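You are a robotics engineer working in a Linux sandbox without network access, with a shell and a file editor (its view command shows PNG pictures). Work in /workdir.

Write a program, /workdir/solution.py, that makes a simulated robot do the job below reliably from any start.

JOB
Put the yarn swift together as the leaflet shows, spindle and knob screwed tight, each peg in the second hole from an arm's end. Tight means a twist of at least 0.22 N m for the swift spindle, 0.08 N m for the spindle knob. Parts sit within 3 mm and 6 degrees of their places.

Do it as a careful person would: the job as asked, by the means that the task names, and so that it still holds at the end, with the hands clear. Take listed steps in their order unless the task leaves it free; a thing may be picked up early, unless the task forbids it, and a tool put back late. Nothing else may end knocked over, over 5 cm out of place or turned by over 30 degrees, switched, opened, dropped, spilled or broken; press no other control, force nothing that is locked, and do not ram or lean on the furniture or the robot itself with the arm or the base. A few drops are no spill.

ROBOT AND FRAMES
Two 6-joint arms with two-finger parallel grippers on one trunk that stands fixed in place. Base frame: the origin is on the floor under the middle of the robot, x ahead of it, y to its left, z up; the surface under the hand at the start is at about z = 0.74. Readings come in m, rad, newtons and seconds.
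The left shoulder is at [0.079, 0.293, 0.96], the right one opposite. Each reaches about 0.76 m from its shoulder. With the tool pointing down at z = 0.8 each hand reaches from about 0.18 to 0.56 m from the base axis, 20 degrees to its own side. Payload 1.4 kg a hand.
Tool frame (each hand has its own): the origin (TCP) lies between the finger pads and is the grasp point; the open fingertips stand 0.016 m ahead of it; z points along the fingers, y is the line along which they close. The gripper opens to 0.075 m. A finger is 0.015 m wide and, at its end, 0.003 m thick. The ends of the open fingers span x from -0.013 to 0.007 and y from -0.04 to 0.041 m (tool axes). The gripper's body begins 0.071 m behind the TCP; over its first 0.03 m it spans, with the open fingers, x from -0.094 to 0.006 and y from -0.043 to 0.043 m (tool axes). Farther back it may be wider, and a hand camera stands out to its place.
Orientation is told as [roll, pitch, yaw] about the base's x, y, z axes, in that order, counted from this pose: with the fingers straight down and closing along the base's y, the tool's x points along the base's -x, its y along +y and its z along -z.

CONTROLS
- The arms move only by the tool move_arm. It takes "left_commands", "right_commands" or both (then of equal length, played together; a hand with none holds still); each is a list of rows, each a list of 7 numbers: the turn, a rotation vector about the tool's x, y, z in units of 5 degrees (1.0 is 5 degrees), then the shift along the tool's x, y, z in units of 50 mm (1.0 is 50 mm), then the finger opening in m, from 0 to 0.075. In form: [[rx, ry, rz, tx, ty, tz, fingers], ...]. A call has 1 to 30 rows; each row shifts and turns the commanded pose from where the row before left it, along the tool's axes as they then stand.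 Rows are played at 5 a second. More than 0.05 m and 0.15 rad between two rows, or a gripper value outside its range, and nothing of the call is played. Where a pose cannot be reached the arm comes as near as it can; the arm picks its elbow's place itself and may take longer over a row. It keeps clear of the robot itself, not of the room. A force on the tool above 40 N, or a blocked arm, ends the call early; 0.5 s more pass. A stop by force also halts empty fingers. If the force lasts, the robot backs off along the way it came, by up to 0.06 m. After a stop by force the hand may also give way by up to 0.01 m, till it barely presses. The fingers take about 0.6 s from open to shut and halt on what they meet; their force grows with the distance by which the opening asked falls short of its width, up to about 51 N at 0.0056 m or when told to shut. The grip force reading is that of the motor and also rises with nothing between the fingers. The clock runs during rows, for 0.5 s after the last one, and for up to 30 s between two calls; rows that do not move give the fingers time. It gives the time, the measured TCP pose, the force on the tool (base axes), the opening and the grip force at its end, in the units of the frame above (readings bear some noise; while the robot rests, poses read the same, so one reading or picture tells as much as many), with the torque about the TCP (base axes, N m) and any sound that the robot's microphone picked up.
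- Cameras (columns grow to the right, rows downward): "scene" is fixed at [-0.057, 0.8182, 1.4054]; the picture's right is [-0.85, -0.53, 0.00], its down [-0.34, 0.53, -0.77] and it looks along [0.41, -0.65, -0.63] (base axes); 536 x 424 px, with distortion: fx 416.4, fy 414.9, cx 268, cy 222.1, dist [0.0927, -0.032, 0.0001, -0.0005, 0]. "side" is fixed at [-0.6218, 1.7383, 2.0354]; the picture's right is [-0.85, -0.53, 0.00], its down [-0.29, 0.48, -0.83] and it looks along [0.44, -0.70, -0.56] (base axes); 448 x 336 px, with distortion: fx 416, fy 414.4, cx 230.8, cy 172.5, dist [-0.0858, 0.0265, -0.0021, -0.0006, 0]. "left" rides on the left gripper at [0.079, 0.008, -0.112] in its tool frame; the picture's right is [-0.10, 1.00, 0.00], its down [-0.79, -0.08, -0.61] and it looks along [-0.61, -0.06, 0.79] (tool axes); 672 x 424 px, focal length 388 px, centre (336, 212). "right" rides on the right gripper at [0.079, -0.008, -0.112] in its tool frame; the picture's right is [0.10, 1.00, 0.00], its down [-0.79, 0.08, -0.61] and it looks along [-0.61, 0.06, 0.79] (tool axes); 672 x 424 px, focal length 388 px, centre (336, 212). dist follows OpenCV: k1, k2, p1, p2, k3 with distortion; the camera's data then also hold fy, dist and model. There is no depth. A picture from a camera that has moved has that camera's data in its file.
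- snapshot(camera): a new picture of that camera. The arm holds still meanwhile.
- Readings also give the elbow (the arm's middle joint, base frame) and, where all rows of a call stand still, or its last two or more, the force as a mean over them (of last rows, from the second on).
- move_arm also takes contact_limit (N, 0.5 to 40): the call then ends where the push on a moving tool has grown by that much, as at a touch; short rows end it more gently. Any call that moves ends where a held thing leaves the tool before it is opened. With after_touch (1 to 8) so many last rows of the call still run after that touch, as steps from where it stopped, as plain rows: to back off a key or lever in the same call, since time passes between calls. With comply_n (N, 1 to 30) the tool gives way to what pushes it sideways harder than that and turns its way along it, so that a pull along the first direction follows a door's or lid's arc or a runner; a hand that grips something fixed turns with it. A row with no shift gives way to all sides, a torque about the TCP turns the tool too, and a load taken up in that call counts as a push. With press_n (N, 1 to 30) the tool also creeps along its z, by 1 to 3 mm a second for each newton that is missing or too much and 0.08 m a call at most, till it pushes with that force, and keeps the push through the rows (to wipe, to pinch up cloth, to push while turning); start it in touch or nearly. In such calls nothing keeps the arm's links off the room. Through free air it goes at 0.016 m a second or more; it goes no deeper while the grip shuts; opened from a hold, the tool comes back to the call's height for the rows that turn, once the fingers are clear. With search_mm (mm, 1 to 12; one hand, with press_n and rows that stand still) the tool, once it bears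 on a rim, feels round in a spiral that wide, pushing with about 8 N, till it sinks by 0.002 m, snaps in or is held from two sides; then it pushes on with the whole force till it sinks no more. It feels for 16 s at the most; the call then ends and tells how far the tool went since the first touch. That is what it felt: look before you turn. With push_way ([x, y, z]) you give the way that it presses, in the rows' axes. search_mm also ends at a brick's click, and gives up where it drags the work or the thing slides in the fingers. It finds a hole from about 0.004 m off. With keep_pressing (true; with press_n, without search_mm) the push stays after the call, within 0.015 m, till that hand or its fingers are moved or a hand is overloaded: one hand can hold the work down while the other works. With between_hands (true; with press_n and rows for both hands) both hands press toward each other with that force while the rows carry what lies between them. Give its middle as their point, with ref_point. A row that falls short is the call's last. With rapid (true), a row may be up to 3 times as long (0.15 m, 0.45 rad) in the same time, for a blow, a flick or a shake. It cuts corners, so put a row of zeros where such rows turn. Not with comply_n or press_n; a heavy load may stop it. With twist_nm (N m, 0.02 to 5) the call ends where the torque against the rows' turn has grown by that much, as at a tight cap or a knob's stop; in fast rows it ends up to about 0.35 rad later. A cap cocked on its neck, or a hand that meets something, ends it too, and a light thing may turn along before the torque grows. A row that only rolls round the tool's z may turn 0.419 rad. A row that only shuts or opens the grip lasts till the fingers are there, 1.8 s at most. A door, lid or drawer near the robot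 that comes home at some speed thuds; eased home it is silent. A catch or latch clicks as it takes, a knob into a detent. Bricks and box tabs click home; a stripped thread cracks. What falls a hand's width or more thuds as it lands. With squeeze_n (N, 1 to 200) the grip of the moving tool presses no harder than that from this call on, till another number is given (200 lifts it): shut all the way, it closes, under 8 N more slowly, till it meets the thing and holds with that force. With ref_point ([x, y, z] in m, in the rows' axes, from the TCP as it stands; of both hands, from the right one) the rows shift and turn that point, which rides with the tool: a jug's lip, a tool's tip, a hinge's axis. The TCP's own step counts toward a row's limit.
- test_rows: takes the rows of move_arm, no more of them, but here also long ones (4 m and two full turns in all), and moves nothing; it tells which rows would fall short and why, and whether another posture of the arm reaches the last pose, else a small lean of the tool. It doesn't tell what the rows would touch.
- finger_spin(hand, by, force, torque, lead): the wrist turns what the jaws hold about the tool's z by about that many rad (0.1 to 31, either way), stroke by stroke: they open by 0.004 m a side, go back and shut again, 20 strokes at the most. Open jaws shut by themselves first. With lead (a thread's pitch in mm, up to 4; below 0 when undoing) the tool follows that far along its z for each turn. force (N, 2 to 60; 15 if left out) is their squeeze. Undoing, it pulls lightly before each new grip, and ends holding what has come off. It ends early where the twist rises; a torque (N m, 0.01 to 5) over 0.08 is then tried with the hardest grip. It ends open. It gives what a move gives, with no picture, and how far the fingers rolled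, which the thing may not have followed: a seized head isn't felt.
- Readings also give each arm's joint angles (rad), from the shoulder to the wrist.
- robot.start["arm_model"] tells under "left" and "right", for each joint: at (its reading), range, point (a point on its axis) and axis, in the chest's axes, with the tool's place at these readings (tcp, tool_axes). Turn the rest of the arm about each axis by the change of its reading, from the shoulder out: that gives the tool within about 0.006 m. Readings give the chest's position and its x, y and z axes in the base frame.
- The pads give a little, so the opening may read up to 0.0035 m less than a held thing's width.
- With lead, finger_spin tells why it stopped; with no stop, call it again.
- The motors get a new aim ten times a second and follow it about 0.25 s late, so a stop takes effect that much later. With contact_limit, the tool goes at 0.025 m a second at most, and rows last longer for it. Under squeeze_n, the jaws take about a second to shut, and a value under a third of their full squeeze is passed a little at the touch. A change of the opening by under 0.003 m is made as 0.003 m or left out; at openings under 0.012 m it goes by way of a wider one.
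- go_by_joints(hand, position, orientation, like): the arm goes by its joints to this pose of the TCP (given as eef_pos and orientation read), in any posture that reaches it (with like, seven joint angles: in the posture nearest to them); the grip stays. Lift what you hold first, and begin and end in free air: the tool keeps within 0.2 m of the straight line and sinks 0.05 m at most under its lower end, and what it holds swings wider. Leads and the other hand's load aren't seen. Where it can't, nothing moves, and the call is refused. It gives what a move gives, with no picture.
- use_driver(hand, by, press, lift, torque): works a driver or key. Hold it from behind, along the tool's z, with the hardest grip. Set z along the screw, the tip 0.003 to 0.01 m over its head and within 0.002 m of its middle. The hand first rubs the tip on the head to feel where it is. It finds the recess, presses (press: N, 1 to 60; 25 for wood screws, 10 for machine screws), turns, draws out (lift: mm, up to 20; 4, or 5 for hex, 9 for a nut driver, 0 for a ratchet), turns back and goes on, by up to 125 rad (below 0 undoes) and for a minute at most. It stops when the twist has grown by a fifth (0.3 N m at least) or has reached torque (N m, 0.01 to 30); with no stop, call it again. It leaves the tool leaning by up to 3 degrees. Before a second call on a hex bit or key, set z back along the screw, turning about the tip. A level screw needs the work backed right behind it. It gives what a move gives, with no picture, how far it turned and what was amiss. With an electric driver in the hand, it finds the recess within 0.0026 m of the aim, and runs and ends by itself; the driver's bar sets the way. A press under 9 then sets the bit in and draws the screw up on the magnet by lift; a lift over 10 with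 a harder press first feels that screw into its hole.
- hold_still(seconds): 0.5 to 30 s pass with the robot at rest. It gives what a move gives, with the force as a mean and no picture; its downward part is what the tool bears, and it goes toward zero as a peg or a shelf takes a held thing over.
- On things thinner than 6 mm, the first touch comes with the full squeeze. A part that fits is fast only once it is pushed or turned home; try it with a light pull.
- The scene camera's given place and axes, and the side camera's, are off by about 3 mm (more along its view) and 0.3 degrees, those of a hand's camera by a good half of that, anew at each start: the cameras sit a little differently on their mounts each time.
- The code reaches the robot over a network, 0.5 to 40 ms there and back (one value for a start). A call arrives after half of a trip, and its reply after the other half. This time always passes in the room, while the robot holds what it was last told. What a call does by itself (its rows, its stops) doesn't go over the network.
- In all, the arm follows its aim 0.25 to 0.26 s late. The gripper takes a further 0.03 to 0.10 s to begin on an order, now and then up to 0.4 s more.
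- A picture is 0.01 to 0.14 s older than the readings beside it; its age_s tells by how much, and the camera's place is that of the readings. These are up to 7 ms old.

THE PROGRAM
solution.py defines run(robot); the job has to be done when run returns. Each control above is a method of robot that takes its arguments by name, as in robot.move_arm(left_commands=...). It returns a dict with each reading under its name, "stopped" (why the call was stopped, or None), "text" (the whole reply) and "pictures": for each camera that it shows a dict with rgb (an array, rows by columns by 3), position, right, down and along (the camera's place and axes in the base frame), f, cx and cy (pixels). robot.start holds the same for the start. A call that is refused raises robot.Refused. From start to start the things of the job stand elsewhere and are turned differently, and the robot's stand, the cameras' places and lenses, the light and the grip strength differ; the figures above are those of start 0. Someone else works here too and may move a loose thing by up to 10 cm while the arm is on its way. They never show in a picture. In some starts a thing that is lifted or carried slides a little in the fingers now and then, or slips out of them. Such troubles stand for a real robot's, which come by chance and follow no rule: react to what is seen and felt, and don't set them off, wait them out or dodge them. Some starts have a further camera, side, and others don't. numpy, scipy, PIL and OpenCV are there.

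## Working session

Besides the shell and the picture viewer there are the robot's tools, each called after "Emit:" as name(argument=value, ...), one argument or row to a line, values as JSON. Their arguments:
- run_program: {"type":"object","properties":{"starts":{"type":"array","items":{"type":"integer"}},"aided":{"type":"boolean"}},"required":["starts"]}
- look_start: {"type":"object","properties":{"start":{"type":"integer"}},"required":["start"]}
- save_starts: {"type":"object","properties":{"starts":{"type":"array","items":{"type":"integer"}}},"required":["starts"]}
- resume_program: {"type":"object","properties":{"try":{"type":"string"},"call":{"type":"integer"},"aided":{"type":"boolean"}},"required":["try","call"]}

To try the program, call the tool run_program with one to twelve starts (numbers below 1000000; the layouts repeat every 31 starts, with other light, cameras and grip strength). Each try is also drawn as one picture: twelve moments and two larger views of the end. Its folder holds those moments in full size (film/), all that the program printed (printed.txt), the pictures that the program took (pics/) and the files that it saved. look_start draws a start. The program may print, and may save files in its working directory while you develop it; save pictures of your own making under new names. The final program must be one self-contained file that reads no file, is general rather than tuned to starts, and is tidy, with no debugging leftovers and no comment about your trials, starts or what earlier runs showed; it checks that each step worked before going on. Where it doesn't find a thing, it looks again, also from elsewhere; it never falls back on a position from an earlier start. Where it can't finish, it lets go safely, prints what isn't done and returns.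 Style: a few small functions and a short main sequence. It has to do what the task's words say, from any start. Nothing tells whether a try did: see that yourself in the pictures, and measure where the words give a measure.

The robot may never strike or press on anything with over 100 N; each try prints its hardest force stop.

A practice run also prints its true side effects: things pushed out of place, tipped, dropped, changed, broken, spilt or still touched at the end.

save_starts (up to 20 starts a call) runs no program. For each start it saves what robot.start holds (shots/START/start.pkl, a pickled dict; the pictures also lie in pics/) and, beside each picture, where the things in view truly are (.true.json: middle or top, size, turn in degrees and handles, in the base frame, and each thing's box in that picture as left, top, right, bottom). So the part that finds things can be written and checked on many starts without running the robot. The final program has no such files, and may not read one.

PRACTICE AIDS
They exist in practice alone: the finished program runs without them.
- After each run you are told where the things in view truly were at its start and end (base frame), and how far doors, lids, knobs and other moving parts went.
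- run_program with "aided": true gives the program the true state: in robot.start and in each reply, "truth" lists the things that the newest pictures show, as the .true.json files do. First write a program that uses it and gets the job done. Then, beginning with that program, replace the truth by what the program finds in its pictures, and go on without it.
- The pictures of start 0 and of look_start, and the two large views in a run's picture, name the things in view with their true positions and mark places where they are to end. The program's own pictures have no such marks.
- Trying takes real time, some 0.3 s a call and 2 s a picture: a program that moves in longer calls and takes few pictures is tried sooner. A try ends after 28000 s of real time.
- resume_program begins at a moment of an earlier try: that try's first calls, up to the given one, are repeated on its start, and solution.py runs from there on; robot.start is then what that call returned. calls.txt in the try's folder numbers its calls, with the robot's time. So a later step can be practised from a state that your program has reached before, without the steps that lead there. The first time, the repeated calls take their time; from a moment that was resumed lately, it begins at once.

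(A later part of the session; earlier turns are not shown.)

Emit:
run_program(
  starts=[219,312,310,313,315,317,319,321,322,324,326,328],
  aided=true,
)

```text
start 219: the program ran to its end; ended at 694 s after 493 calls; force stops 0; side effects: none; picture: runs/034_start219/film.png
truly, at the start (base frame, m): lower swift foot middle [0.402, 0.175, 0.752], turned 2.0 degrees; upper swift foot middle [0.457, 0.398, 0.752], turned 44.0 degrees; bearing ring middle [0.65, -0.178, 0.745], turned -158.0 degrees; swift arm middle [0.217, 0.422, 0.748], turned -97.0 degrees; swift arm middle [0.219, -0.081, 0.748], turned -94.0 degrees; yarn peg middle [0.393, -0.133, 0.805], turned -120.0 degrees; yarn peg middle [0.441, -0.161, 0.805], turned -120.0 degrees; yarn peg middle [0.365, -0.18, 0.805], turned -120.0 degrees; yarn peg middle [0.413, -0.208, 0.805], turned -120.0 degrees; swift spindle middle [0.551, 0.083, 0.757], turned 163.0 degrees; spindle knob middle [0.442, 0.089, 0.751], turned -119.0 degrees; peg block middle [0.425, -0.134, 0.755], turned -120.0 degrees
truly, at the end (base frame, m): lower swift foot middle [0.403, 0.191, 0.752], turned -4.0 degrees; upper swift foot middle [0.403, 0.191, 0.752], turned -93.0 degrees; bearing ring middle [0.403, 0.191, 0.801], turned -159.0 degrees; swift arm middle [0.403, 0.191, 0.814], turned 85.0 degrees; swift arm middle [0.403, 0.191, 0.814], turned -5.0 degrees; yarn peg middle [0.543, 0.178, 0.857], turned -107.0 degrees; yarn peg middle [0.416, 0.33, 0.857], turned -109.0 degrees; yarn peg middle [0.264, 0.203, 0.857], turned -140.0 degrees; yarn peg middle [0.39, 0.051, 0.857], turned -155.0 degrees; swift spindle middle [0.403, 0.191, 0.789], turned -148.0 degrees; spindle knob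 middle [0.403, 0.191, 0.835], turned 25.0 degrees; red t-shirt middle [0.395, -0.67, 0.742], its own corners (two of the hem, then the upper outer ends) [[0.177, -0.537, 0.742], [0.204, -0.837, 0.743], [0.516, -0.89, 0.743], [0.475, -0.431, 0.743]], the middle of its top edge [0.574, -0.654, 0.742], 100% lying open
The yarn swift is together.

start 312: the program ran to its end; ended at 909 s after 609 calls; force stops 0; side effects: none; picture: runs/034_start312/film.png
truly, at the start (base frame, m): lower swift foot middle [0.402, 0.175, 0.752], turned 2.0 degrees; upper swift foot middle [0.457, 0.398, 0.752], turned 44.0 degrees; bearing ring middle [0.65, -0.178, 0.745], turned -158.0 degrees; swift arm middle [0.217, 0.422, 0.748], turned -97.0 degrees; swift arm middle [0.219, -0.081, 0.748], turned -94.0 degrees; yarn peg middle [0.393, -0.133, 0.805], turned -120.0 degrees; yarn peg middle [0.441, -0.161, 0.805], turned -120.0 degrees; yarn peg middle [0.365, -0.18, 0.805], turned -120.0 degrees; yarn peg middle [0.413, -0.208, 0.805], turned -120.0 degrees; swift spindle middle [0.551, 0.083, 0.757], turned 163.0 degrees; spindle knob middle [0.442, 0.089, 0.751], turned -119.0 degrees; red t-shirt middle [0.395, -0.67, 0.742], its own corners (two of the hem, then the upper outer ends) [[0.177, -0.537, 0.742], [0.204, -0.837, 0.743], [0.516, -0.89, 0.743], [0.475, -0.431, 0.743]], the middle of its top edge [0.574, -0.654, 0.742], 100% lying open; peg block middle [0.425, -0.134, 0.755], turned -120.0 degrees; leaflet middle [0.734, 0.18, 0.873], turned -90.0 degrees
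truly, at the end (base frame, m): lower swift foot middle [0.392, 0.24, 0.752], turned -19.0 degrees; upper swift foot middle [0.392, 0.24, 0.752], turned -108.0 degrees; bearing ring middle [0.392, 0.24, 0.801], turned -139.0 degrees; swift arm middle [0.392, 0.24, 0.814], turned -106.0 degrees; swift arm middle [0.392, 0.24, 0.814], turned -16.0 degrees; yarn peg middle [0.431, 0.374, 0.857], turned -60.0 degrees; yarn peg middle [0.257, 0.278, 0.857], turned -153.0 degrees; yarn peg middle [0.526, 0.201, 0.857], turned -46.0 degrees; yarn peg middle [0.353, 0.105, 0.857], turned -138.0 degrees; swift spindle middle [0.392, 0.24, 0.789], turned -115.0 degrees; spindle knob middle [0.392, 0.24, 0.835], turned 9.0 degrees; red t-shirt middle [0.395, -0.67, 0.742], its own corners (two of the hem, then the upper outer ends) [[0.177, -0.537, 0.742], [0.204, -0.837, 0.743], [0.516, -0.89, 0.743], [0.475, -0.431, 0.743]], the middle of its top edge [0.574, -0.654, 0.742], 100% lying open
the upper foot is not where it was; trying again
the left arm was stopped: stopped in row 5 (left hand): the held thing left the tool; the commanded pose is now the measured one; trying again
the upper arm is not where it was; trying again
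the left arm was stopped: stopped in row 1 (left hand): the held thing left the tool; the commanded pose is now the measured one; trying again
The yarn swift is together.

start 310: the program ran to its end; ended at 734 s after 538 calls; force stops 0; side effects: none; picture: runs/034_start310/film.png
truly, at the start (base frame, m): lower swift foot middle [0.457, 0.128, 0.752], turned -178.0 degrees; upper swift foot middle [0.398, 0.408, 0.752], turned 114.0 degrees; bearing ring middle [0.365, 0.224, 0.745], turned 70.0 degrees; swift arm middle [0.223, 0.357, 0.748], turned 88.0 degrees; swift arm middle [0.238, -0.128, 0.748], turned -103.0 degrees; yarn peg middle [0.376, -0.072, 0.805], turned -92.0 degrees; yarn peg middle [0.432, -0.074, 0.805], turned -92.0 degrees; yarn peg middle [0.374, -0.127, 0.805], turned -92.0 degrees; yarn peg middle [0.429, -0.129, 0.805], turned -92.0 degrees; swift spindle middle [0.435, -0.005, 0.795], turned -92.0 degrees; spindle knob middle [0.522, 0.011, 0.751], turned -37.0 degrees; peg block middle [0.404, -0.058, 0.755], turned -92.0 degrees; red t-shirt middle [0.395, -0.72, 0.742], its own corners (two of the hem, then the upper outer ends) [[0.177, -0.587, 0.742], [0.204, -0.887, 0.743], [0.516, -0.94, 0.743], [0.475, -0.481, 0.743]], the middle of its top edge [0.574, -0.704, 0.742], 100% lying open; leaflet middle [0.734, 0.13, 0.873], turned -90.0 degrees
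truly, at the end (base frame, m): lower swift foot middle [0.393, 0.21, 0.752], turned 179.0 degrees; upper swift foot middle [0.394, 0.21, 0.752], turned 89.0 degrees; bearing ring middle [0.393, 0.21, 0.801], turned -37.0 degrees; swift arm middle [0.393, 0.21, 0.814], turned -89.0 degrees; swift arm middle [0.393, 0.21, 0.814], turned 1.0 degrees; yarn peg middle [0.395, 0.07, 0.857], turned -103.0 degrees; yarn peg middle [0.533, 0.212, 0.857], turned -99.0 degrees; yarn peg middle [0.253, 0.208, 0.857], turned -135.0 degrees; yarn peg middle [0.391, 0.35, 0.857], turned -89.0 degrees; swift spindle middle [0.393, 0.21, 0.789], turned -52.0 degrees; spindle knob middle [0.393, 0.21, 0.835], turned 66.0 degrees; red t-shirt middle [0.395, -0.72, 0.742], its own corners (two of the hem, then the upper outer ends) [[0.177, -0.587, 0.742], [0.204, -0.887, 0.743], [0.516, -0.94, 0.743], [0.475, -0.481, 0.743]], the middle of its top edge [0.574, -0.704, 0.742], 100% lying open
the upper foot is not where it was; trying again
The yarn swift is together.

start 313: the program ran to its end; ended at 649 s after 474 calls; force stops 0; side effects: none; picture: runs/034_start313/film.png
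truly, at the start (base frame, m): lower swift foot middle [0.455, 0.13, 0.752], turned 0.0 degrees; upper swift foot middle [0.491, 0.3, 0.752], turned -151.0 degrees; bearing ring middle [0.473, -0.021, 0.745], turned 69.0 degrees; swift arm middle [0.289, 0.375, 0.748], turned -85.0 degrees; swift arm middle [0.265, -0.064, 0.748], turned -91.0 degrees; yarn peg middle [0.439, -0.213, 0.805], turned -101.0 degrees; yarn peg middle [0.494, -0.224, 0.805], turned -101.0 degrees; yarn peg middle [0.428, -0.267, 0.805], turned -101.0 degrees; yarn peg middle [0.483, -0.278, 0.805], turned -101.0 degrees; swift spindle middle [0.611, 0.053, 0.757], turned 131.0 degrees; spindle knob middle [0.571, -0.054, 0.751], turned -144.0 degrees; peg block middle [0.469, -0.203, 0.755], turned -101.0 degrees
truly, at the end (base frame, m): lower swift foot middle [0.448, 0.188, 0.752], turned 30.0 degrees; upper swift foot middle [0.448, 0.188, 0.752], turned 121.0 degrees; bearing ring middle [0.448, 0.188, 0.801], turned 68.0 degrees; swift arm middle [0.448, 0.188, 0.814], turned 120.0 degrees; swift arm middle [0.448, 0.188, 0.814], turned 29.0 degrees; yarn peg middle [0.57, 0.257, 0.857], turned -90.0 degrees; yarn peg middle [0.379, 0.31, 0.857], turned -120.0 degrees; yarn peg middle [0.517, 0.067, 0.857], turned -120.0 degrees; yarn peg middle [0.326, 0.12, 0.857], turned -117.0 degrees; swift spindle middle [0.448, 0.188, 0.789], turned 71.0 degrees; spindle knob middle [0.448, 0.188, 0.835], turned -84.0 degrees; red t-shirt middle [0.445, -0.72, 0.742], its own corners (two of the hem, then the upper outer ends) [[0.227, -0.587, 0.742], [0.254, -0.887, 0.743], [0.566, -0.94, 0.743], [0.525, -0.481, 0.743]], the middle of its top edge [0.624, -0.704, 0.742], 100% lying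 open
The yarn swift is together.

start 315: the program ran to its end; ended at 653 s after 463 calls; force stops 1, the hardest at 49 N; side effects: none; picture: runs/034_start315/film.png
truly, at the start (base frame, m): lower swift foot middle [0.519, 0.373, 0.752], turned -69.0 degrees; upper swift foot middle [0.396, 0.479, 0.752], turned -94.0 degrees; bearing ring middle [0.313, 0.179, 0.745], turned -167.0 degrees; swift arm middle [0.242, 0.496, 0.748], turned 71.0 degrees; swift arm middle [0.244, 0.031, 0.748], turned -94.0 degrees; yarn peg middle [0.392, -0.072, 0.805], turned -72.0 degrees; yarn peg middle [0.445, -0.055, 0.805], turned -72.0 degrees; yarn peg middle [0.409, -0.124, 0.805], turned -72.0 degrees; yarn peg middle [0.462, -0.107, 0.805], turned -72.0 degrees; swift spindle middle [0.45, 0.035, 0.795], turned -176.0 degrees; spindle knob middle [0.432, 0.095, 0.751], turned 49.0 degrees; red t-shirt middle [0.395, -0.57, 0.742], its own corners (two of the hem, then the upper outer ends) [[0.177, -0.437, 0.742], [0.204, -0.737, 0.743], [0.516, -0.79, 0.743], [0.475, -0.331, 0.743]], the middle of its top edge [0.574, -0.554, 0.742], 100% lying open; peg block middle [0.414, -0.049, 0.755], turned -72.0 degrees; leaflet middle [0.709, 0.284, 0.873], turned -90.0 degrees
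truly, at the end (base frame, m): lower swift foot middle [0.411, 0.251, 0.752], turned 54.0 degrees; upper swift foot middle [0.411, 0.251, 0.752], turned 144.0 degrees; bearing ring middle [0.411, 0.251, 0.801], turned -66.0 degrees; swift arm middle [0.411, 0.251, 0.814], turned -40.0 degrees; swift arm middle [0.411, 0.251, 0.814], turned 50.0 degrees; yarn peg middle [0.322, 0.143, 0.857], turned -54.0 degrees; yarn peg middle [0.5, 0.359, 0.857], turned -81.0 degrees; yarn peg middle [0.519, 0.161, 0.857], turned -85.0 degrees; yarn peg middle [0.303, 0.34, 0.857], turned -84.0 degrees; swift spindle middle [0.411, 0.251, 0.789], turned -139.0 degrees; spindle knob middle [0.411, 0.251, 0.835], turned -152.0 degrees; red t-shirt middle [0.395, -0.57, 0.742], its own corners (two of the hem, then the upper outer ends) [[0.177, -0.437, 0.742], [0.204, -0.737, 0.743], [0.516, -0.79, 0.743], [0.475, -0.331, 0.743]], the middle of its top edge [0.574, -0.554, 0.742], 100% lying open
the left arm was stopped: stopped in row 1 (left hand): the force on the tool passed its limit at 49 N (the readings are from after the stop); the commanded pose is now the measured one; trying again
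The yarn swift is together.

start 317: the program ran to its end; ended at 721 s after 508 calls; force stops 0; side effects: none; picture: runs/034_start317/film.png
truly, at the start (base frame, m): lower swift foot middle [0.386, 0.078, 0.752], turned -5.0 degrees; upper swift foot middle [0.471, 0.327, 0.752], turned 145.0 degrees; bearing ring middle [0.353, -0.047, 0.745], turned -10.0 degrees; swift arm middle [0.239, 0.34, 0.748], turned -82.0 degrees; swift arm middle [0.251, -0.18, 0.748], turned -98.0 degrees; yarn peg middle [0.443, -0.252, 0.805], turned -65.0 degrees; yarn peg middle [0.494, -0.228, 0.805], turned -65.0 degrees; yarn peg middle [0.467, -0.302, 0.805], turned -65.0 degrees; yarn peg middle [0.517, -0.278, 0.805], turned -65.0 degrees; swift spindle middle [0.498, -0.083, 0.757], turned -15.0 degrees; spindle knob middle [0.565, -0.011, 0.751], turned -7.0 degrees; peg block middle [0.462, -0.227, 0.755], turned -65.0 degrees
truly, at the end (base frame, m): lower swift foot middle [0.408, 0.129, 0.752], turned 10.0 degrees; upper swift foot middle [0.408, 0.129, 0.752], turned 101.0 degrees; bearing ring middle [0.408, 0.129, 0.801], turned -29.0 degrees; swift arm middle [0.408, 0.129, 0.814], turned 104.0 degrees; swift arm middle [0.408, 0.129, 0.814], turned 14.0 degrees; yarn peg middle [0.441, -0.007, 0.857], turned -46.0 degrees; yarn peg middle [0.375, 0.265, 0.857], turned 60.0 degrees; yarn peg middle [0.272, 0.096, 0.857], turned 73.0 degrees; yarn peg middle [0.544, 0.162, 0.857], turned 13.0 degrees; swift spindle middle [0.408, 0.129, 0.789], turned -128.0 degrees; spindle knob middle [0.408, 0.129, 0.835], turned 102.0 degrees; red t-shirt middle [0.395, -0.77, 0.742], its own corners (two of the hem, then the upper outer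 ends) [[0.177, -0.637, 0.742], [0.204, -0.937, 0.743], [0.516, -0.99, 0.743], [0.475, -0.531, 0.743]], the middle of its top edge [0.574, -0.754, 0.742], 100% lying open
the upper foot is not where it was; trying again
The yarn swift is together.

start 319: the program ran to its end; ended at 765 s after 512 calls; force stops 0; side effects: none; picture: runs/034_start319/film.png
truly, at the start (base frame, m): lower swift foot middle [0.393, 0.269, 0.752], turned 0.0 degrees; upper swift foot middle [0.446, 0.546, 0.752], turned -105.0 degrees; bearing ring middle [0.34, -0.11, 0.745], turned -61.0 degrees; swift arm middle [0.259, 0.524, 0.748], turned 70.0 degrees; swift arm middle [0.261, 0.011, 0.748], turned -87.0 degrees; yarn peg middle [0.464, -0.044, 0.805], turned -80.0 degrees; yarn peg middle [0.519, -0.034, 0.805], turned -80.0 degrees; yarn peg middle [0.473, -0.098, 0.805], turned -80.0 degrees; yarn peg middle [0.529, -0.088, 0.805], turned -80.0 degrees; swift spindle middle [0.471, 0.131, 0.757], turned 28.0 degrees; spindle knob middle [0.507, 0.21, 0.751], turned 6.0 degrees; red t-shirt middle [0.395, -0.569, 0.742], its own corners (two of the hem, then the upper outer ends) [[0.178, -0.437, 0.742], [0.204, -0.737, 0.743], [0.516, -0.79, 0.743], [0.476, -0.331, 0.743]], the middle of its top edge [0.574, -0.554, 0.742], 100% lying open; peg block middle [0.489, -0.024, 0.755], turned -80.0 degrees; leaflet middle [0.7, 0.315, 0.873], turned -94.0 degrees
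truly, at the end (base frame, m): lower swift foot middle [0.384, 0.3, 0.752], turned -2.0 degrees; upper swift foot middle [0.384, 0.3, 0.752], turned -91.0 degrees; bearing ring middle [0.384, 0.3, 0.801], turned -128.0 degrees; swift arm middle [0.384, 0.3, 0.814], turned 86.0 degrees; swift arm middle [0.384, 0.3, 0.814], turned -4.0 degrees; yarn peg middle [0.524, 0.29, 0.857], turned -90.0 degrees; yarn peg middle [0.395, 0.44, 0.857], turned 86.0 degrees; yarn peg middle [0.373, 0.16, 0.857], turned -101.0 degrees; yarn peg middle [0.245, 0.309, 0.857], turned -111.0 degrees; swift spindle middle [0.384, 0.3, 0.789], turned -114.0 degrees; spindle knob middle [0.384, 0.3, 0.835], turned 166.0 degrees; red t-shirt middle [0.395, -0.569, 0.742], its own corners (two of the hem, then the upper outer ends) [[0.178, -0.437, 0.742], [0.204, -0.737, 0.743], [0.516, -0.79, 0.743], [0.476, -0.331, 0.743]], the middle of its top edge [0.574, -0.554, 0.742], 100% lying open
the lower foot is not where it was; trying again
The yarn swift is together.

start 321: the program ran to its end; ended at 789 s after 533 calls; force stops 0; side effects: none; picture: runs/034_start321/film.png
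truly, at the start (base frame, m): lower swift foot middle [0.405, 0.13, 0.752], turned 0.0 degrees; upper swift foot middle [0.421, 0.408, 0.752], turned -93.0 degrees; bearing ring middle [0.43, -0.289, 0.745], turned 88.0 degrees; swift arm middle [0.285, 0.368, 0.748], turned -89.0 degrees; swift arm middle [0.266, -0.156, 0.748], turned -101.0 degrees; yarn peg middle [0.473, -0.145, 0.805], turned -103.0 degrees; yarn peg middle [0.528, -0.157, 0.805], turned -103.0 degrees; yarn peg middle [0.462, -0.198, 0.805], turned -103.0 degrees; yarn peg middle [0.516, -0.21, 0.805], turned -103.0 degrees; swift spindle middle [0.596, -0.059, 0.757], turned -51.0 degrees; spindle knob middle [0.502, 0.045, 0.751], turned -106.0 degrees; peg block middle [0.504, -0.136, 0.755], turned -103.0 degrees
truly, at the end (base frame, m): lower swift foot middle [0.398, 0.107, 0.752], turned 1.0 degrees; upper swift foot middle [0.397, 0.107, 0.752], turned 91.0 degrees; bearing ring middle [0.397, 0.107, 0.801], turned 64.0 degrees; swift arm middle [0.397, 0.107, 0.814], turned 88.0 degrees; swift arm middle [0.398, 0.107, 0.814], turned -2.0 degrees; yarn peg middle [0.401, 0.247, 0.857], turned -105.0 degrees; yarn peg middle [0.538, 0.103, 0.857], turned -133.0 degrees; yarn peg middle [0.258, 0.111, 0.857], turned 0.0 degrees; yarn peg middle [0.393, -0.033, 0.857], turned -46.0 degrees; swift spindle middle [0.398, 0.107, 0.789], turned 173.0 degrees; spindle knob middle [0.398, 0.107, 0.835], turned 25.0 degrees; red t-shirt middle [0.395, -0.72, 0.742], its own corners (two of the hem, then the upper outer ends) [[0.177, -0.587, 0.742], [0.204, -0.887, 0.743], [0.516, -0.94, 0.743], [0.475, -0.481, 0.743]], the middle of its top edge [0.574, -0.704, 0.742], 100% lying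 open
the spindle is not where it was; trying again
the knob is not where it was; trying again
The yarn swift is together.

start 322: the program ran to its end; ended at 941 s after 623 calls; force stops 0; side effects: none; picture: runs/034_start322/film.png
truly, at the start (base frame, m): lower swift foot middle [0.405, 0.13, 0.752], turned 0.0 degrees; upper swift foot middle [0.401, 0.428, 0.752], turned -93.0 degrees; bearing ring middle [0.464, 0.214, 0.745], turned -79.0 degrees; swift arm middle [0.234, 0.397, 0.748], turned -82.0 degrees; swift arm middle [0.312, -0.153, 0.748], turned -101.0 degrees; yarn peg middle [0.464, -0.157, 0.805], turned -90.0 degrees; yarn peg middle [0.52, -0.157, 0.805], turned -90.0 degrees; yarn peg middle [0.465, -0.212, 0.805], turned -90.0 degrees; yarn peg middle [0.521, -0.212, 0.805], turned -90.0 degrees; swift spindle middle [0.54, 0.077, 0.757], turned -95.0 degrees; spindle knob middle [0.475, -0.01, 0.751], turned -78.0 degrees; red t-shirt middle [0.395, -0.72, 0.742], its own corners (two of the hem, then the upper outer ends) [[0.177, -0.587, 0.742], [0.204, -0.887, 0.743], [0.516, -0.94, 0.743], [0.475, -0.481, 0.743]], the middle of its top edge [0.574, -0.704, 0.742], 100% lying open
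truly, at the end (base frame, m): lower swift foot middle [0.398, 0.188, 0.752], turned 29.0 degrees; upper swift foot middle [0.398, 0.188, 0.752], turned 119.0 degrees; bearing ring middle [0.398, 0.188, 0.801], turned -147.0 degrees; swift arm middle [0.398, 0.188, 0.814], turned -62.0 degrees; swift arm middle [0.398, 0.188, 0.814], turned 28.0 degrees; yarn peg middle [0.463, 0.064, 0.857], turned -111.0 degrees; yarn peg middle [0.522, 0.253, 0.857], turned -107.0 degrees; yarn peg middle [0.274, 0.123, 0.857], turned -1.0 degrees; yarn peg middle [0.333, 0.312, 0.857], turned -90.0 degrees; swift spindle middle [0.398, 0.188, 0.789], turned -66.0 degrees; spindle knob middle [0.398, 0.188, 0.835], turned -77.0 degrees; red t-shirt middle [0.395, -0.72, 0.742], its own corners (two of the hem, then the upper outer ends) [[0.177, -0.587, 0.742], [0.204, -0.887, 0.743], [0.516, -0.94, 0.743], [0.475, -0.481, 0.743]], the middle of its top edge [0.574, -0.704, 0.742], 100% lying open
the left arm was stopped: stopped in row 4 (left hand): the held thing left the tool; the commanded pose is now the measured one; trying again
the spindle is not where it was; trying again
The yarn swift is together.

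start 324: the program ran to its end; ended at 1101 s after 738 calls; force stops 0; side effects: none; picture: runs/034_start324/film.png
truly, at the start (base frame, m): lower swift foot middle [0.489, 0.229, 0.752], turned 96.0 degrees; upper swift foot middle [0.369, 0.253, 0.752], turned -90.0 degrees; bearing ring middle [0.573, -0.101, 0.745], turned -175.0 degrees; swift arm middle [0.305, 0.247, 0.748], turned -92.0 degrees; swift arm middle [0.216, -0.074, 0.748], turned -90.0 degrees; yarn peg middle [0.382, -0.19, 0.805], turned -114.0 degrees; yarn peg middle [0.434, -0.213, 0.805], turned -114.0 degrees; yarn peg middle [0.36, -0.241, 0.805], turned -114.0 degrees; yarn peg middle [0.411, -0.263, 0.805], turned -114.0 degrees; swift spindle middle [0.525, -0.122, 0.757], turned -62.0 degrees; spindle knob middle [0.449, -0.012, 0.751], turned 46.0 degrees; peg block middle [0.414, -0.188, 0.755], turned -114.0 degrees; leaflet middle [0.724, 0.066, 0.873], turned -88.0 degrees
truly, at the end (base frame, m): lower swift foot middle [0.399, 0.063, 0.752], turned -153.0 degrees; upper swift foot middle [0.399, 0.063, 0.752], turned 118.0 degrees; bearing ring middle [0.399, 0.063, 0.801], turned -162.0 degrees; swift arm middle [0.399, 0.063, 0.814], turned -64.0 degrees; swift arm middle [0.399, 0.063, 0.814], turned -154.0 degrees; yarn peg middle [0.273, 0.002, 0.857], turned -106.0 degrees; yarn peg middle [0.462, -0.063, 0.857], turned -98.0 degrees; yarn peg middle [0.525, 0.124, 0.857], turned -95.0 degrees; yarn peg middle [0.337, 0.188, 0.857], turned -121.0 degrees; swift spindle middle [0.399, 0.063, 0.789], turned -54.0 degrees; spindle knob middle [0.399, 0.063, 0.835], turned -168.0 degrees; red t-shirt middle [0.395, -0.77, 0.742], its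 own corners (two of the hem, then the upper outer ends) [[0.177, -0.637, 0.742], [0.204, -0.937, 0.743], [0.516, -0.99, 0.743], [0.475, -0.531, 0.743]], the middle of its top edge [0.574, -0.754, 0.742], 100% lying open
the peg does not go in; trying again
the peg does not go in; trying again
The yarn swift is together.

start 326: the program ran to its end; ended at 799 s after 539 calls; force stops 0; side effects: none; picture: runs/034_start326/film.png
truly, at the start (base frame, m): lower swift foot middle [0.564, 0.101, 0.752], turned -13.0 degrees; upper swift foot middle [0.564, 0.334, 0.752], turned -180.0 degrees; bearing ring middle [0.328, 0.217, 0.745], turned -84.0 degrees; swift arm middle [0.388, 0.327, 0.748], turned -89.0 degrees; swift arm middle [0.341, -0.126, 0.748], turned -91.0 degrees; yarn peg middle [0.46, -0.196, 0.805], turned -79.0 degrees; yarn peg middle [0.515, -0.185, 0.805], turned -79.0 degrees; yarn peg middle [0.47, -0.25, 0.805], turned -79.0 degrees; yarn peg middle [0.525, -0.239, 0.805], turned -79.0 degrees; swift spindle middle [0.58, -0.083, 0.758], turned 5.0 degrees; spindle knob middle [0.561, -0.011, 0.751], turned -33.0 degrees; peg block middle [0.484, -0.176, 0.755], turned -79.0 degrees; red t-shirt middle [0.495, -0.719, 0.742], its own corners (two of the hem, then the upper outer ends) [[0.278, -0.587, 0.742], [0.304, -0.887, 0.743], [0.616, -0.94, 0.743], [0.576, -0.481, 0.743]], the middle of its top edge [0.675, -0.704, 0.742], 100% lying open
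truly, at the end (base frame, m): lower swift foot middle [0.419, 0.147, 0.752], turned -2.0 degrees; upper swift foot middle [0.419, 0.147, 0.752], turned 89.0 degrees; bearing ring middle [0.419, 0.147, 0.801], turned 116.0 degrees; swift arm middle [0.419, 0.147, 0.814], turned 85.0 degrees; swift arm middle [0.419, 0.147, 0.814], turned 176.0 degrees; yarn peg middle [0.431, 0.287, 0.857], turned 164.0 degrees; yarn peg middle [0.559, 0.137, 0.857], turned -151.0 degrees; yarn peg middle [0.28, 0.157, 0.857], turned 92.0 degrees; yarn peg middle [0.407, 0.008, 0.857], turned -80.0 degrees; swift spindle middle [0.419, 0.147, 0.789], turned 2.0 degrees; spindle knob middle [0.419, 0.147, 0.835], turned 70.0 degrees; red t-shirt middle [0.495, -0.719, 0.742], its own corners (two of the hem, then the upper outer ends) [[0.278, -0.587, 0.742], [0.304, -0.887, 0.743], [0.616, -0.94, 0.743], [0.576, -0.481, 0.743]], the middle of its top edge [0.675, -0.704, 0.742], 100% lying open
The yarn swift is together.

start 328: the program ran to its end; ended at 692 s after 488 calls; force stops 0; side effects: none; picture: runs/034_start328/film.png
truly, at the start (base frame, m): lower swift foot middle [0.357, 0.18, 0.752], turned -2.0 degrees; upper swift foot middle [0.417, 0.399, 0.752], turned -57.0 degrees; bearing ring middle [0.495, -0.162, 0.745], turned 56.0 degrees; swift arm middle [0.234, 0.445, 0.748], turned -102.0 degrees; swift arm middle [0.272, -0.103, 0.748], turned -81.0 degrees; yarn peg middle [0.364, -0.151, 0.805], turned -92.0 degrees; yarn peg middle [0.42, -0.153, 0.805], turned -92.0 degrees; yarn peg middle [0.362, -0.206, 0.805], turned -92.0 degrees; yarn peg middle [0.418, -0.208, 0.805], turned -92.0 degrees; swift spindle middle [0.485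, -0.032, 0.757], turned 153.0 degrees; spindle knob middle [0.473, 0.078, 0.751], turned -2.0 degrees; red t-shirt middle [0.395, -0.669, 0.742], its own corners (two of the hem, then the upper outer ends) [[0.178, -0.537, 0.742], [0.204, -0.837, 0.743], [0.516, -0.89, 0.743], [0.476, -0.431, 0.743]], the middle of its top edge [0.575, -0.654, 0.742], 100% lying open; peg block middle [0.393, -0.137, 0.755], turned -92.0 degrees
truly, at the end (base frame, m): lower swift foot middle [0.391, 0.18, 0.752], turned -17.0 degrees; upper swift foot middle [0.391, 0.18, 0.752], turned -106.0 degrees; bearing ring middle [0.391, 0.18, 0.801], turned 9.0 degrees; swift arm middle [0.391, 0.18, 0.814], turned 72.0 degrees; swift arm middle [0.391, 0.18, 0.814], turned -18.0 degrees; yarn peg middle [0.435, 0.313, 0.857], turned 28.0 degrees; yarn peg middle [0.347, 0.047, 0.857], turned -141.0 degrees; yarn peg middle [0.524, 0.136, 0.857], turned -108.0 degrees; yarn peg middle [0.258, 0.224, 0.857], turned -92.0 degrees; swift spindle middle [0.391, 0.18, 0.789], turned -126.0 degrees; spindle knob middle [0.391, 0.18, 0.835], turned 162.0 degrees; red t-shirt middle [0.395, -0.669, 0.742], its own corners (two of the hem, then the upper outer ends) [[0.178, -0.537, 0.742], [0.204, -0.837, 0.743], [0.516, -0.89, 0.743], [0.476, -0.431, 0.743]], the middle of its top edge [0.575, -0.654, 0.742], 100% lying open
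The yarn swift is together.
```

```bash
cd /workdir; python3 dev/st.py 034 | cut -c1-700; grep -n -B14 -A6 "passed its limit" runs/034_start315/log.txt | cut -c1-240 | head -40
```

```text
# 219  survey@48/L5|R s1@69/L10|X s2@99/L17|f.HH s3@130/L27| s4@261/L40|f..HHH s5@300/L52|f.HHHH s6@348/L64|f..HHH s7@384/L76|f.H s8@422/L85| s9@548/L97|.H s10@582/L105|.H s11@617/L113|..HH s12@655/L124|.H s13@685/L132| s14@689/L133|
# 310  survey@67/L9|R s1@102/L19| <L20 upper foot is not where it was>XX s2@141/L31|f..H s3@167/L41| s4@282/L55|f..H.HHHHH s5@328/L71|f.HHH s6@370/L82|f..HHH s7@407/L94|f..H s8@442/L104| s9@565/L116|.H s10@593/L124|.HH s11@618/L133|.H.HHHHHHH s12@681/L150|.H s13@710/L158|T s14@729/L163|
# 312  survey@50/L8| s1@68/L13| <L14 upper foot is not where it was> !!L18 left the tool; the commanded pose  <L18 left arm was stopped: stopped in r> !!L18 left the tool; the commanded pose X s2@122/L26|f.HHHHHHH s3@175/L41| s4@287/L54|f...H..HHHHH s5@343/L72|f.....HHHHHH s6@401/L90| <L91 upper arm is not where it was> !!L95 left the tool; the commanded pose  <L95 left arm was stopped: stopped in r> !!L95 left the tool; the commanded pose Rf...HHH s7@519/L114|f.....H s8@568/L127| s9@689/L139|.H s10@741/L148|...H s11@779/L160|.H s12@807/L168|.H...H.....H...H s13@899/L201| s14@902/L202|
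# 313  survey@43/L5| s1@59/L10|X s2@82/L17|f...H s3@115/L28| s4@233/L41|f..HHHH s5@269/L54|f.HH s6@303/L64|f...HHHH s7@345/L78|f.H s8@374/L87| s9@496/L100|.H s10@531/L108|.H s11@562/L116|..H s12@605/L126|..H s13@640/L136| s14@644/L137|
# 315  survey@59/L6| s1@81/L11|X s2@105/L18|f...H s3@136/L29| s4@256/L42|R <L44 left arm was stopped: stopped in r>Rf.HHHHH s5@309/L57|f.HHH s6@344/L68|f..HHH s7@384/L80|f.H s8@421/L89| s9@532/L101|.HH s10@564/L110|.H s11@591/L118|.H s12@616/L126|.H s13@642/L134| s14@646/L135|
# 317  survey@42/L5| s1@60/L10| <L11 upper foot is not where it was>X s2@91/L19|Rf..HH s3@174/L35| s4@300/L48|f...HHHH s5@337/L62|f..HHHH s6@385/L75|f...HHH s7@425/L88|f.H s8@457/L97| s9@589/L109|.H s10@623/L117|.H s11@647/L125|.H s12@673/L133|.H s13@701/L141| s14@715/L142|
# 319  survey@62/L7| <L8 lower foot is not where it was> s1@89/L14|X s2@111/L21|Rf..HH s3@185/L37| s4@302/L50|f..HHHHH s5@348/L64|f..HHH s6@385/L76|f..HHHH s7@432/L89|f..H s8@470/L99| s9@583/L111|.H s10@618/L119|.HHH s11@658/L129|..H s12@694/L139|..H.H s13@739/L152|T s14@760/L157|
# 321  survey@38/L6|R s1@80/L16|X s2@110/L23|R <L25 spindle is not where it was>Rf....H s3@193/L38| s4@308/L52|f...HHHHH s5@356/L67|f...HHH s6@406/L80|f....HHH s7@448/L94| <L95 knob is not where it was>f.H s8@490/L105| s9@610/L118|......H s10@667/L136|.H s11@692/L144|...H s12@742/L156|..H s13@778/L166| s14@782/L167|
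# 322  survey@60/L9|RR !!L21 left the tool; the commanded pose  <L21 left arm was stopped: stopped in r> !!L21 left the tool; the commanded pose  s1@154/L27|X s2@181/L34| <L35 spindle is not where it was>Rf..H s3@266/L51| s4@385/L64|f..HHH s5@424/L76|f..HHHHHHH s6@469/L92|f..HHH s7@508/L104|Rf..H.H s8@586/L121| s9@708/L133|....H s10@756/L147|...H s11@794/L159|..H s12@843/L169|........H s13@912/L191| s14@934/L193|
# 324  survey@40/L5|RR s1@116/L20|X s2@144/L27|Rf..H.HH s3@225/L46| s4@340/L59|f...HHH s5@380/L72|f...HHH s6@422/L85|Rf.H.HHHHHHH..H.HHH s7@516/L109|f.....H s8@570/L122| s9@696/L135|...HHH...HH........ <L173 peg does not go in>.HH............. <L205 ">.H....H s10@962/L219|........H s11@1021/L241|.H s12@1050/L249|.H s13@1090/L257| s14@1094/L258|
# 326  survey@56/L8|R s1@99/L18|X s2@122/L25|f..H s3@152/L35| s4@266/L48|f....HHHH s5@311/L63|f..HHH s6@348/L75|f....HHH s7@390/L89|f.H s8@420/L98| s9@541/L110|..H s10@580/L120|.....H s11@652/L137|...H s12@695/L149|T..H s13@766/L162|T s14@794/L167|
# 328  survey@41/L5| s1@58/L10|XX s2@88/L20|f.H s3@117/L29| s4@239/L42|f..HHH s5@281/L54|f.HHH s6@325/L65|f...HHHHH s7@371/L80|f..H s8@408/L90| s9@523/L102|..H s10@561/L112|.H s11@596/L120|.HHH s12@629/L130|..H s13@667/L140| s14@684/L141|
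280-   #170 253.9s l 1r  [0.4069, 0.2512, 0.7834] F [2.8, -1.2, 0.2] M [0.12, 0.37, 0.14] g 0.0336 60 
281-   #171 254.7s l 1r  [0.4062, 0.2522, 0.7832] F [-0.4, -0.3, 0.3] M [-0.01, 0.03, 0.04] g 0.0536 0 
282-   #172 256.0s l 4r  [0.405, 0.2536, 0.8256] F [0.1, 0.2, -0.7] M [0.0, 0.01, 0.01] g 0.0536 0 
283- look 42 left Lfoot(1,-0,0|0.7) Ufoot spindle Larm Uarm
284->> spindle tight off [0.1 0.1 0.3] tilt [-0.4  0.3]  true [0.41, 0.25, 0.789] y-139 est-true [-2.1  0.3  1. ]
285-== checkpoint step4 call 173 t 256
286-PLAN ring 13.6 left [5.5  0.6  0.   0.03 0.  ]
287-PLAN relay ring 12.4 ('left', array([5.5 , 0.6 , 0.  , 0.03, 0.  ]), array([0.36, 0.52]))
288-   #174 264.8s l 26r  [0.3017, 0.1919, 0.8116] F [-0.1, 0.0, 1.3] M [0.06, 0.04, 0.07] g 0.0497 0 
289- look 43 left Lfoot(-1,1,-0|0.6) Uarm Ufoot spindle ring block knob peg peg.
290-   #176 266.4s l 2r  [0.3044, 0.1819, 0.7867] F [-1.2, 0.9, 0.5] M [0.05, 0.02, -0.02] g 0.0497 0 
291-   #177 267.1s l 1r  [0.3083, 0.1801, 0.7885] F [0.5, 0.4, -0.3] M [0.01, -0.01, -0.02] g 0.0497 0 
292-   #178 268.1s l 2r  [0.3109, 0.1788, 0.776] F [-7.4, 3.2, 14.3] M [0.15, -0.32, 0.14] g 0.0492 0 
293- look 44 left Lfoot Uarm Ufoot spindle ring block knob peg peg.
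294:   #180 270.0s l 1r  [0.3109, 0.1789, 0.7763] F [-3.9, 1.7, 8.3] M [0.13, -0.19, 0.08] g 0.0495 0 stops so far: 1, the hardest at 49 N | stopped in row 1 (left hand): the force on the tool passed its limit at 49 N (the readings are from
295-   #181 270.8s l go_by_joints {'position': [0.3109, 0.1789, 0.7763], 'orientation': [0.054, -0.649, -0.843], 'like': [0.372, 0.152, 0.0, 2.766, -0.391, 1.342, -0.38]} [0.311, 0.1787, 0.7766] F [-1.5, 0.4, 4.7] M [0.04, -0.11, 0.04] g 0.
296:TROUBLE mount the left arm was stopped: stopped in row 1 (left hand): the force on the tool passed its limit at 49 N (the readings are from after the stop); the commanded pose is now the measured one
297-== checkpoint trouble_181 call 181 t 271
298-   #182 271.5s l 1r  [0.3075, 0.1767, 0.7771] F [-1.4, -0.4, 3.7] M [0.07, -0.06, 0.01] g 0.0635 0 stops so far: 1, the hardest at 49 N
299-   #183 272.9s l 4r  [0.3065, 0.1776, 0.8154] F [0.5, -0.3, -1.8] M [-0.05, -0.03, 0.0] g 0.0635 0 stops so far: 1, the hardest at 49 N
300-PLAN ring 8.8 left [5.5  0.45 0.   0.03 0.  ]
301-PLAN relay ring 8.9 ('left', array([5.5 , 0.45, 0.  , 0.03, 0.  ]), array([0.42, 0.49]))
302-   #184 277.1s l 4r  [0.3012, 0.1876, 0.8085] F [-0.9, 0.5, 0.6] M [0.03, -0.02, 0.01] g 0.0495 0 stops so far: 1, the hardest at 49 N
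```

```bash
cd /workdir && ls && ls bak | tail -8 && wc -l src/*.py && cat dev/final.sh dev/build.sh
```

```text
__pycache__
bak
dev
exp
lay0.png
lay1.png
m.png
m1.png
m2.png
pics
runs
shots
solution.py
src
src_old
start0
tools_lay.py
src_034
src_0740
src_0830
src_0950
src_1100
src_1150
src_1215
src_1520
    95 src/a_geom.py
   167 src/b_shapes.py
   107 src/c_belief.py
    62 src/d_kin.py
   207 src/e_vision.py
   154 src/f_hand.py
   227 src/g_bench.py
   265 src/h_plan.py
   399 src/i_steps.py
   431 src/j_fit.py
    81 src/k_main.py
  2195 total
#!/bin/bash
# the self-contained build of solution.py
cd /workdir; cat src/[a-y]_*.py | grep -v '#D$' | cat -s | python3 -c "
import sys,re
s=sys.stdin.read()
s=re.sub(r'\n+(?=(def |class |@functools|# -----))',lambda m:'\n\n\n',s)
s=re.sub(r'(@functools.cache)\n+',r'\1\n',s)
sys.stdout.write(s)" > solution.py; python3 -m py_compile solution.py; wc solution.py
#!/bin/bash
# usage: dev/build.sh files... : dev build of solution.py
cd /workdir; cat src/[a-y]_*.py dev/dv.py dev/hooks.py "$@" > solution.py; python3 -m py_compile solution.py
```

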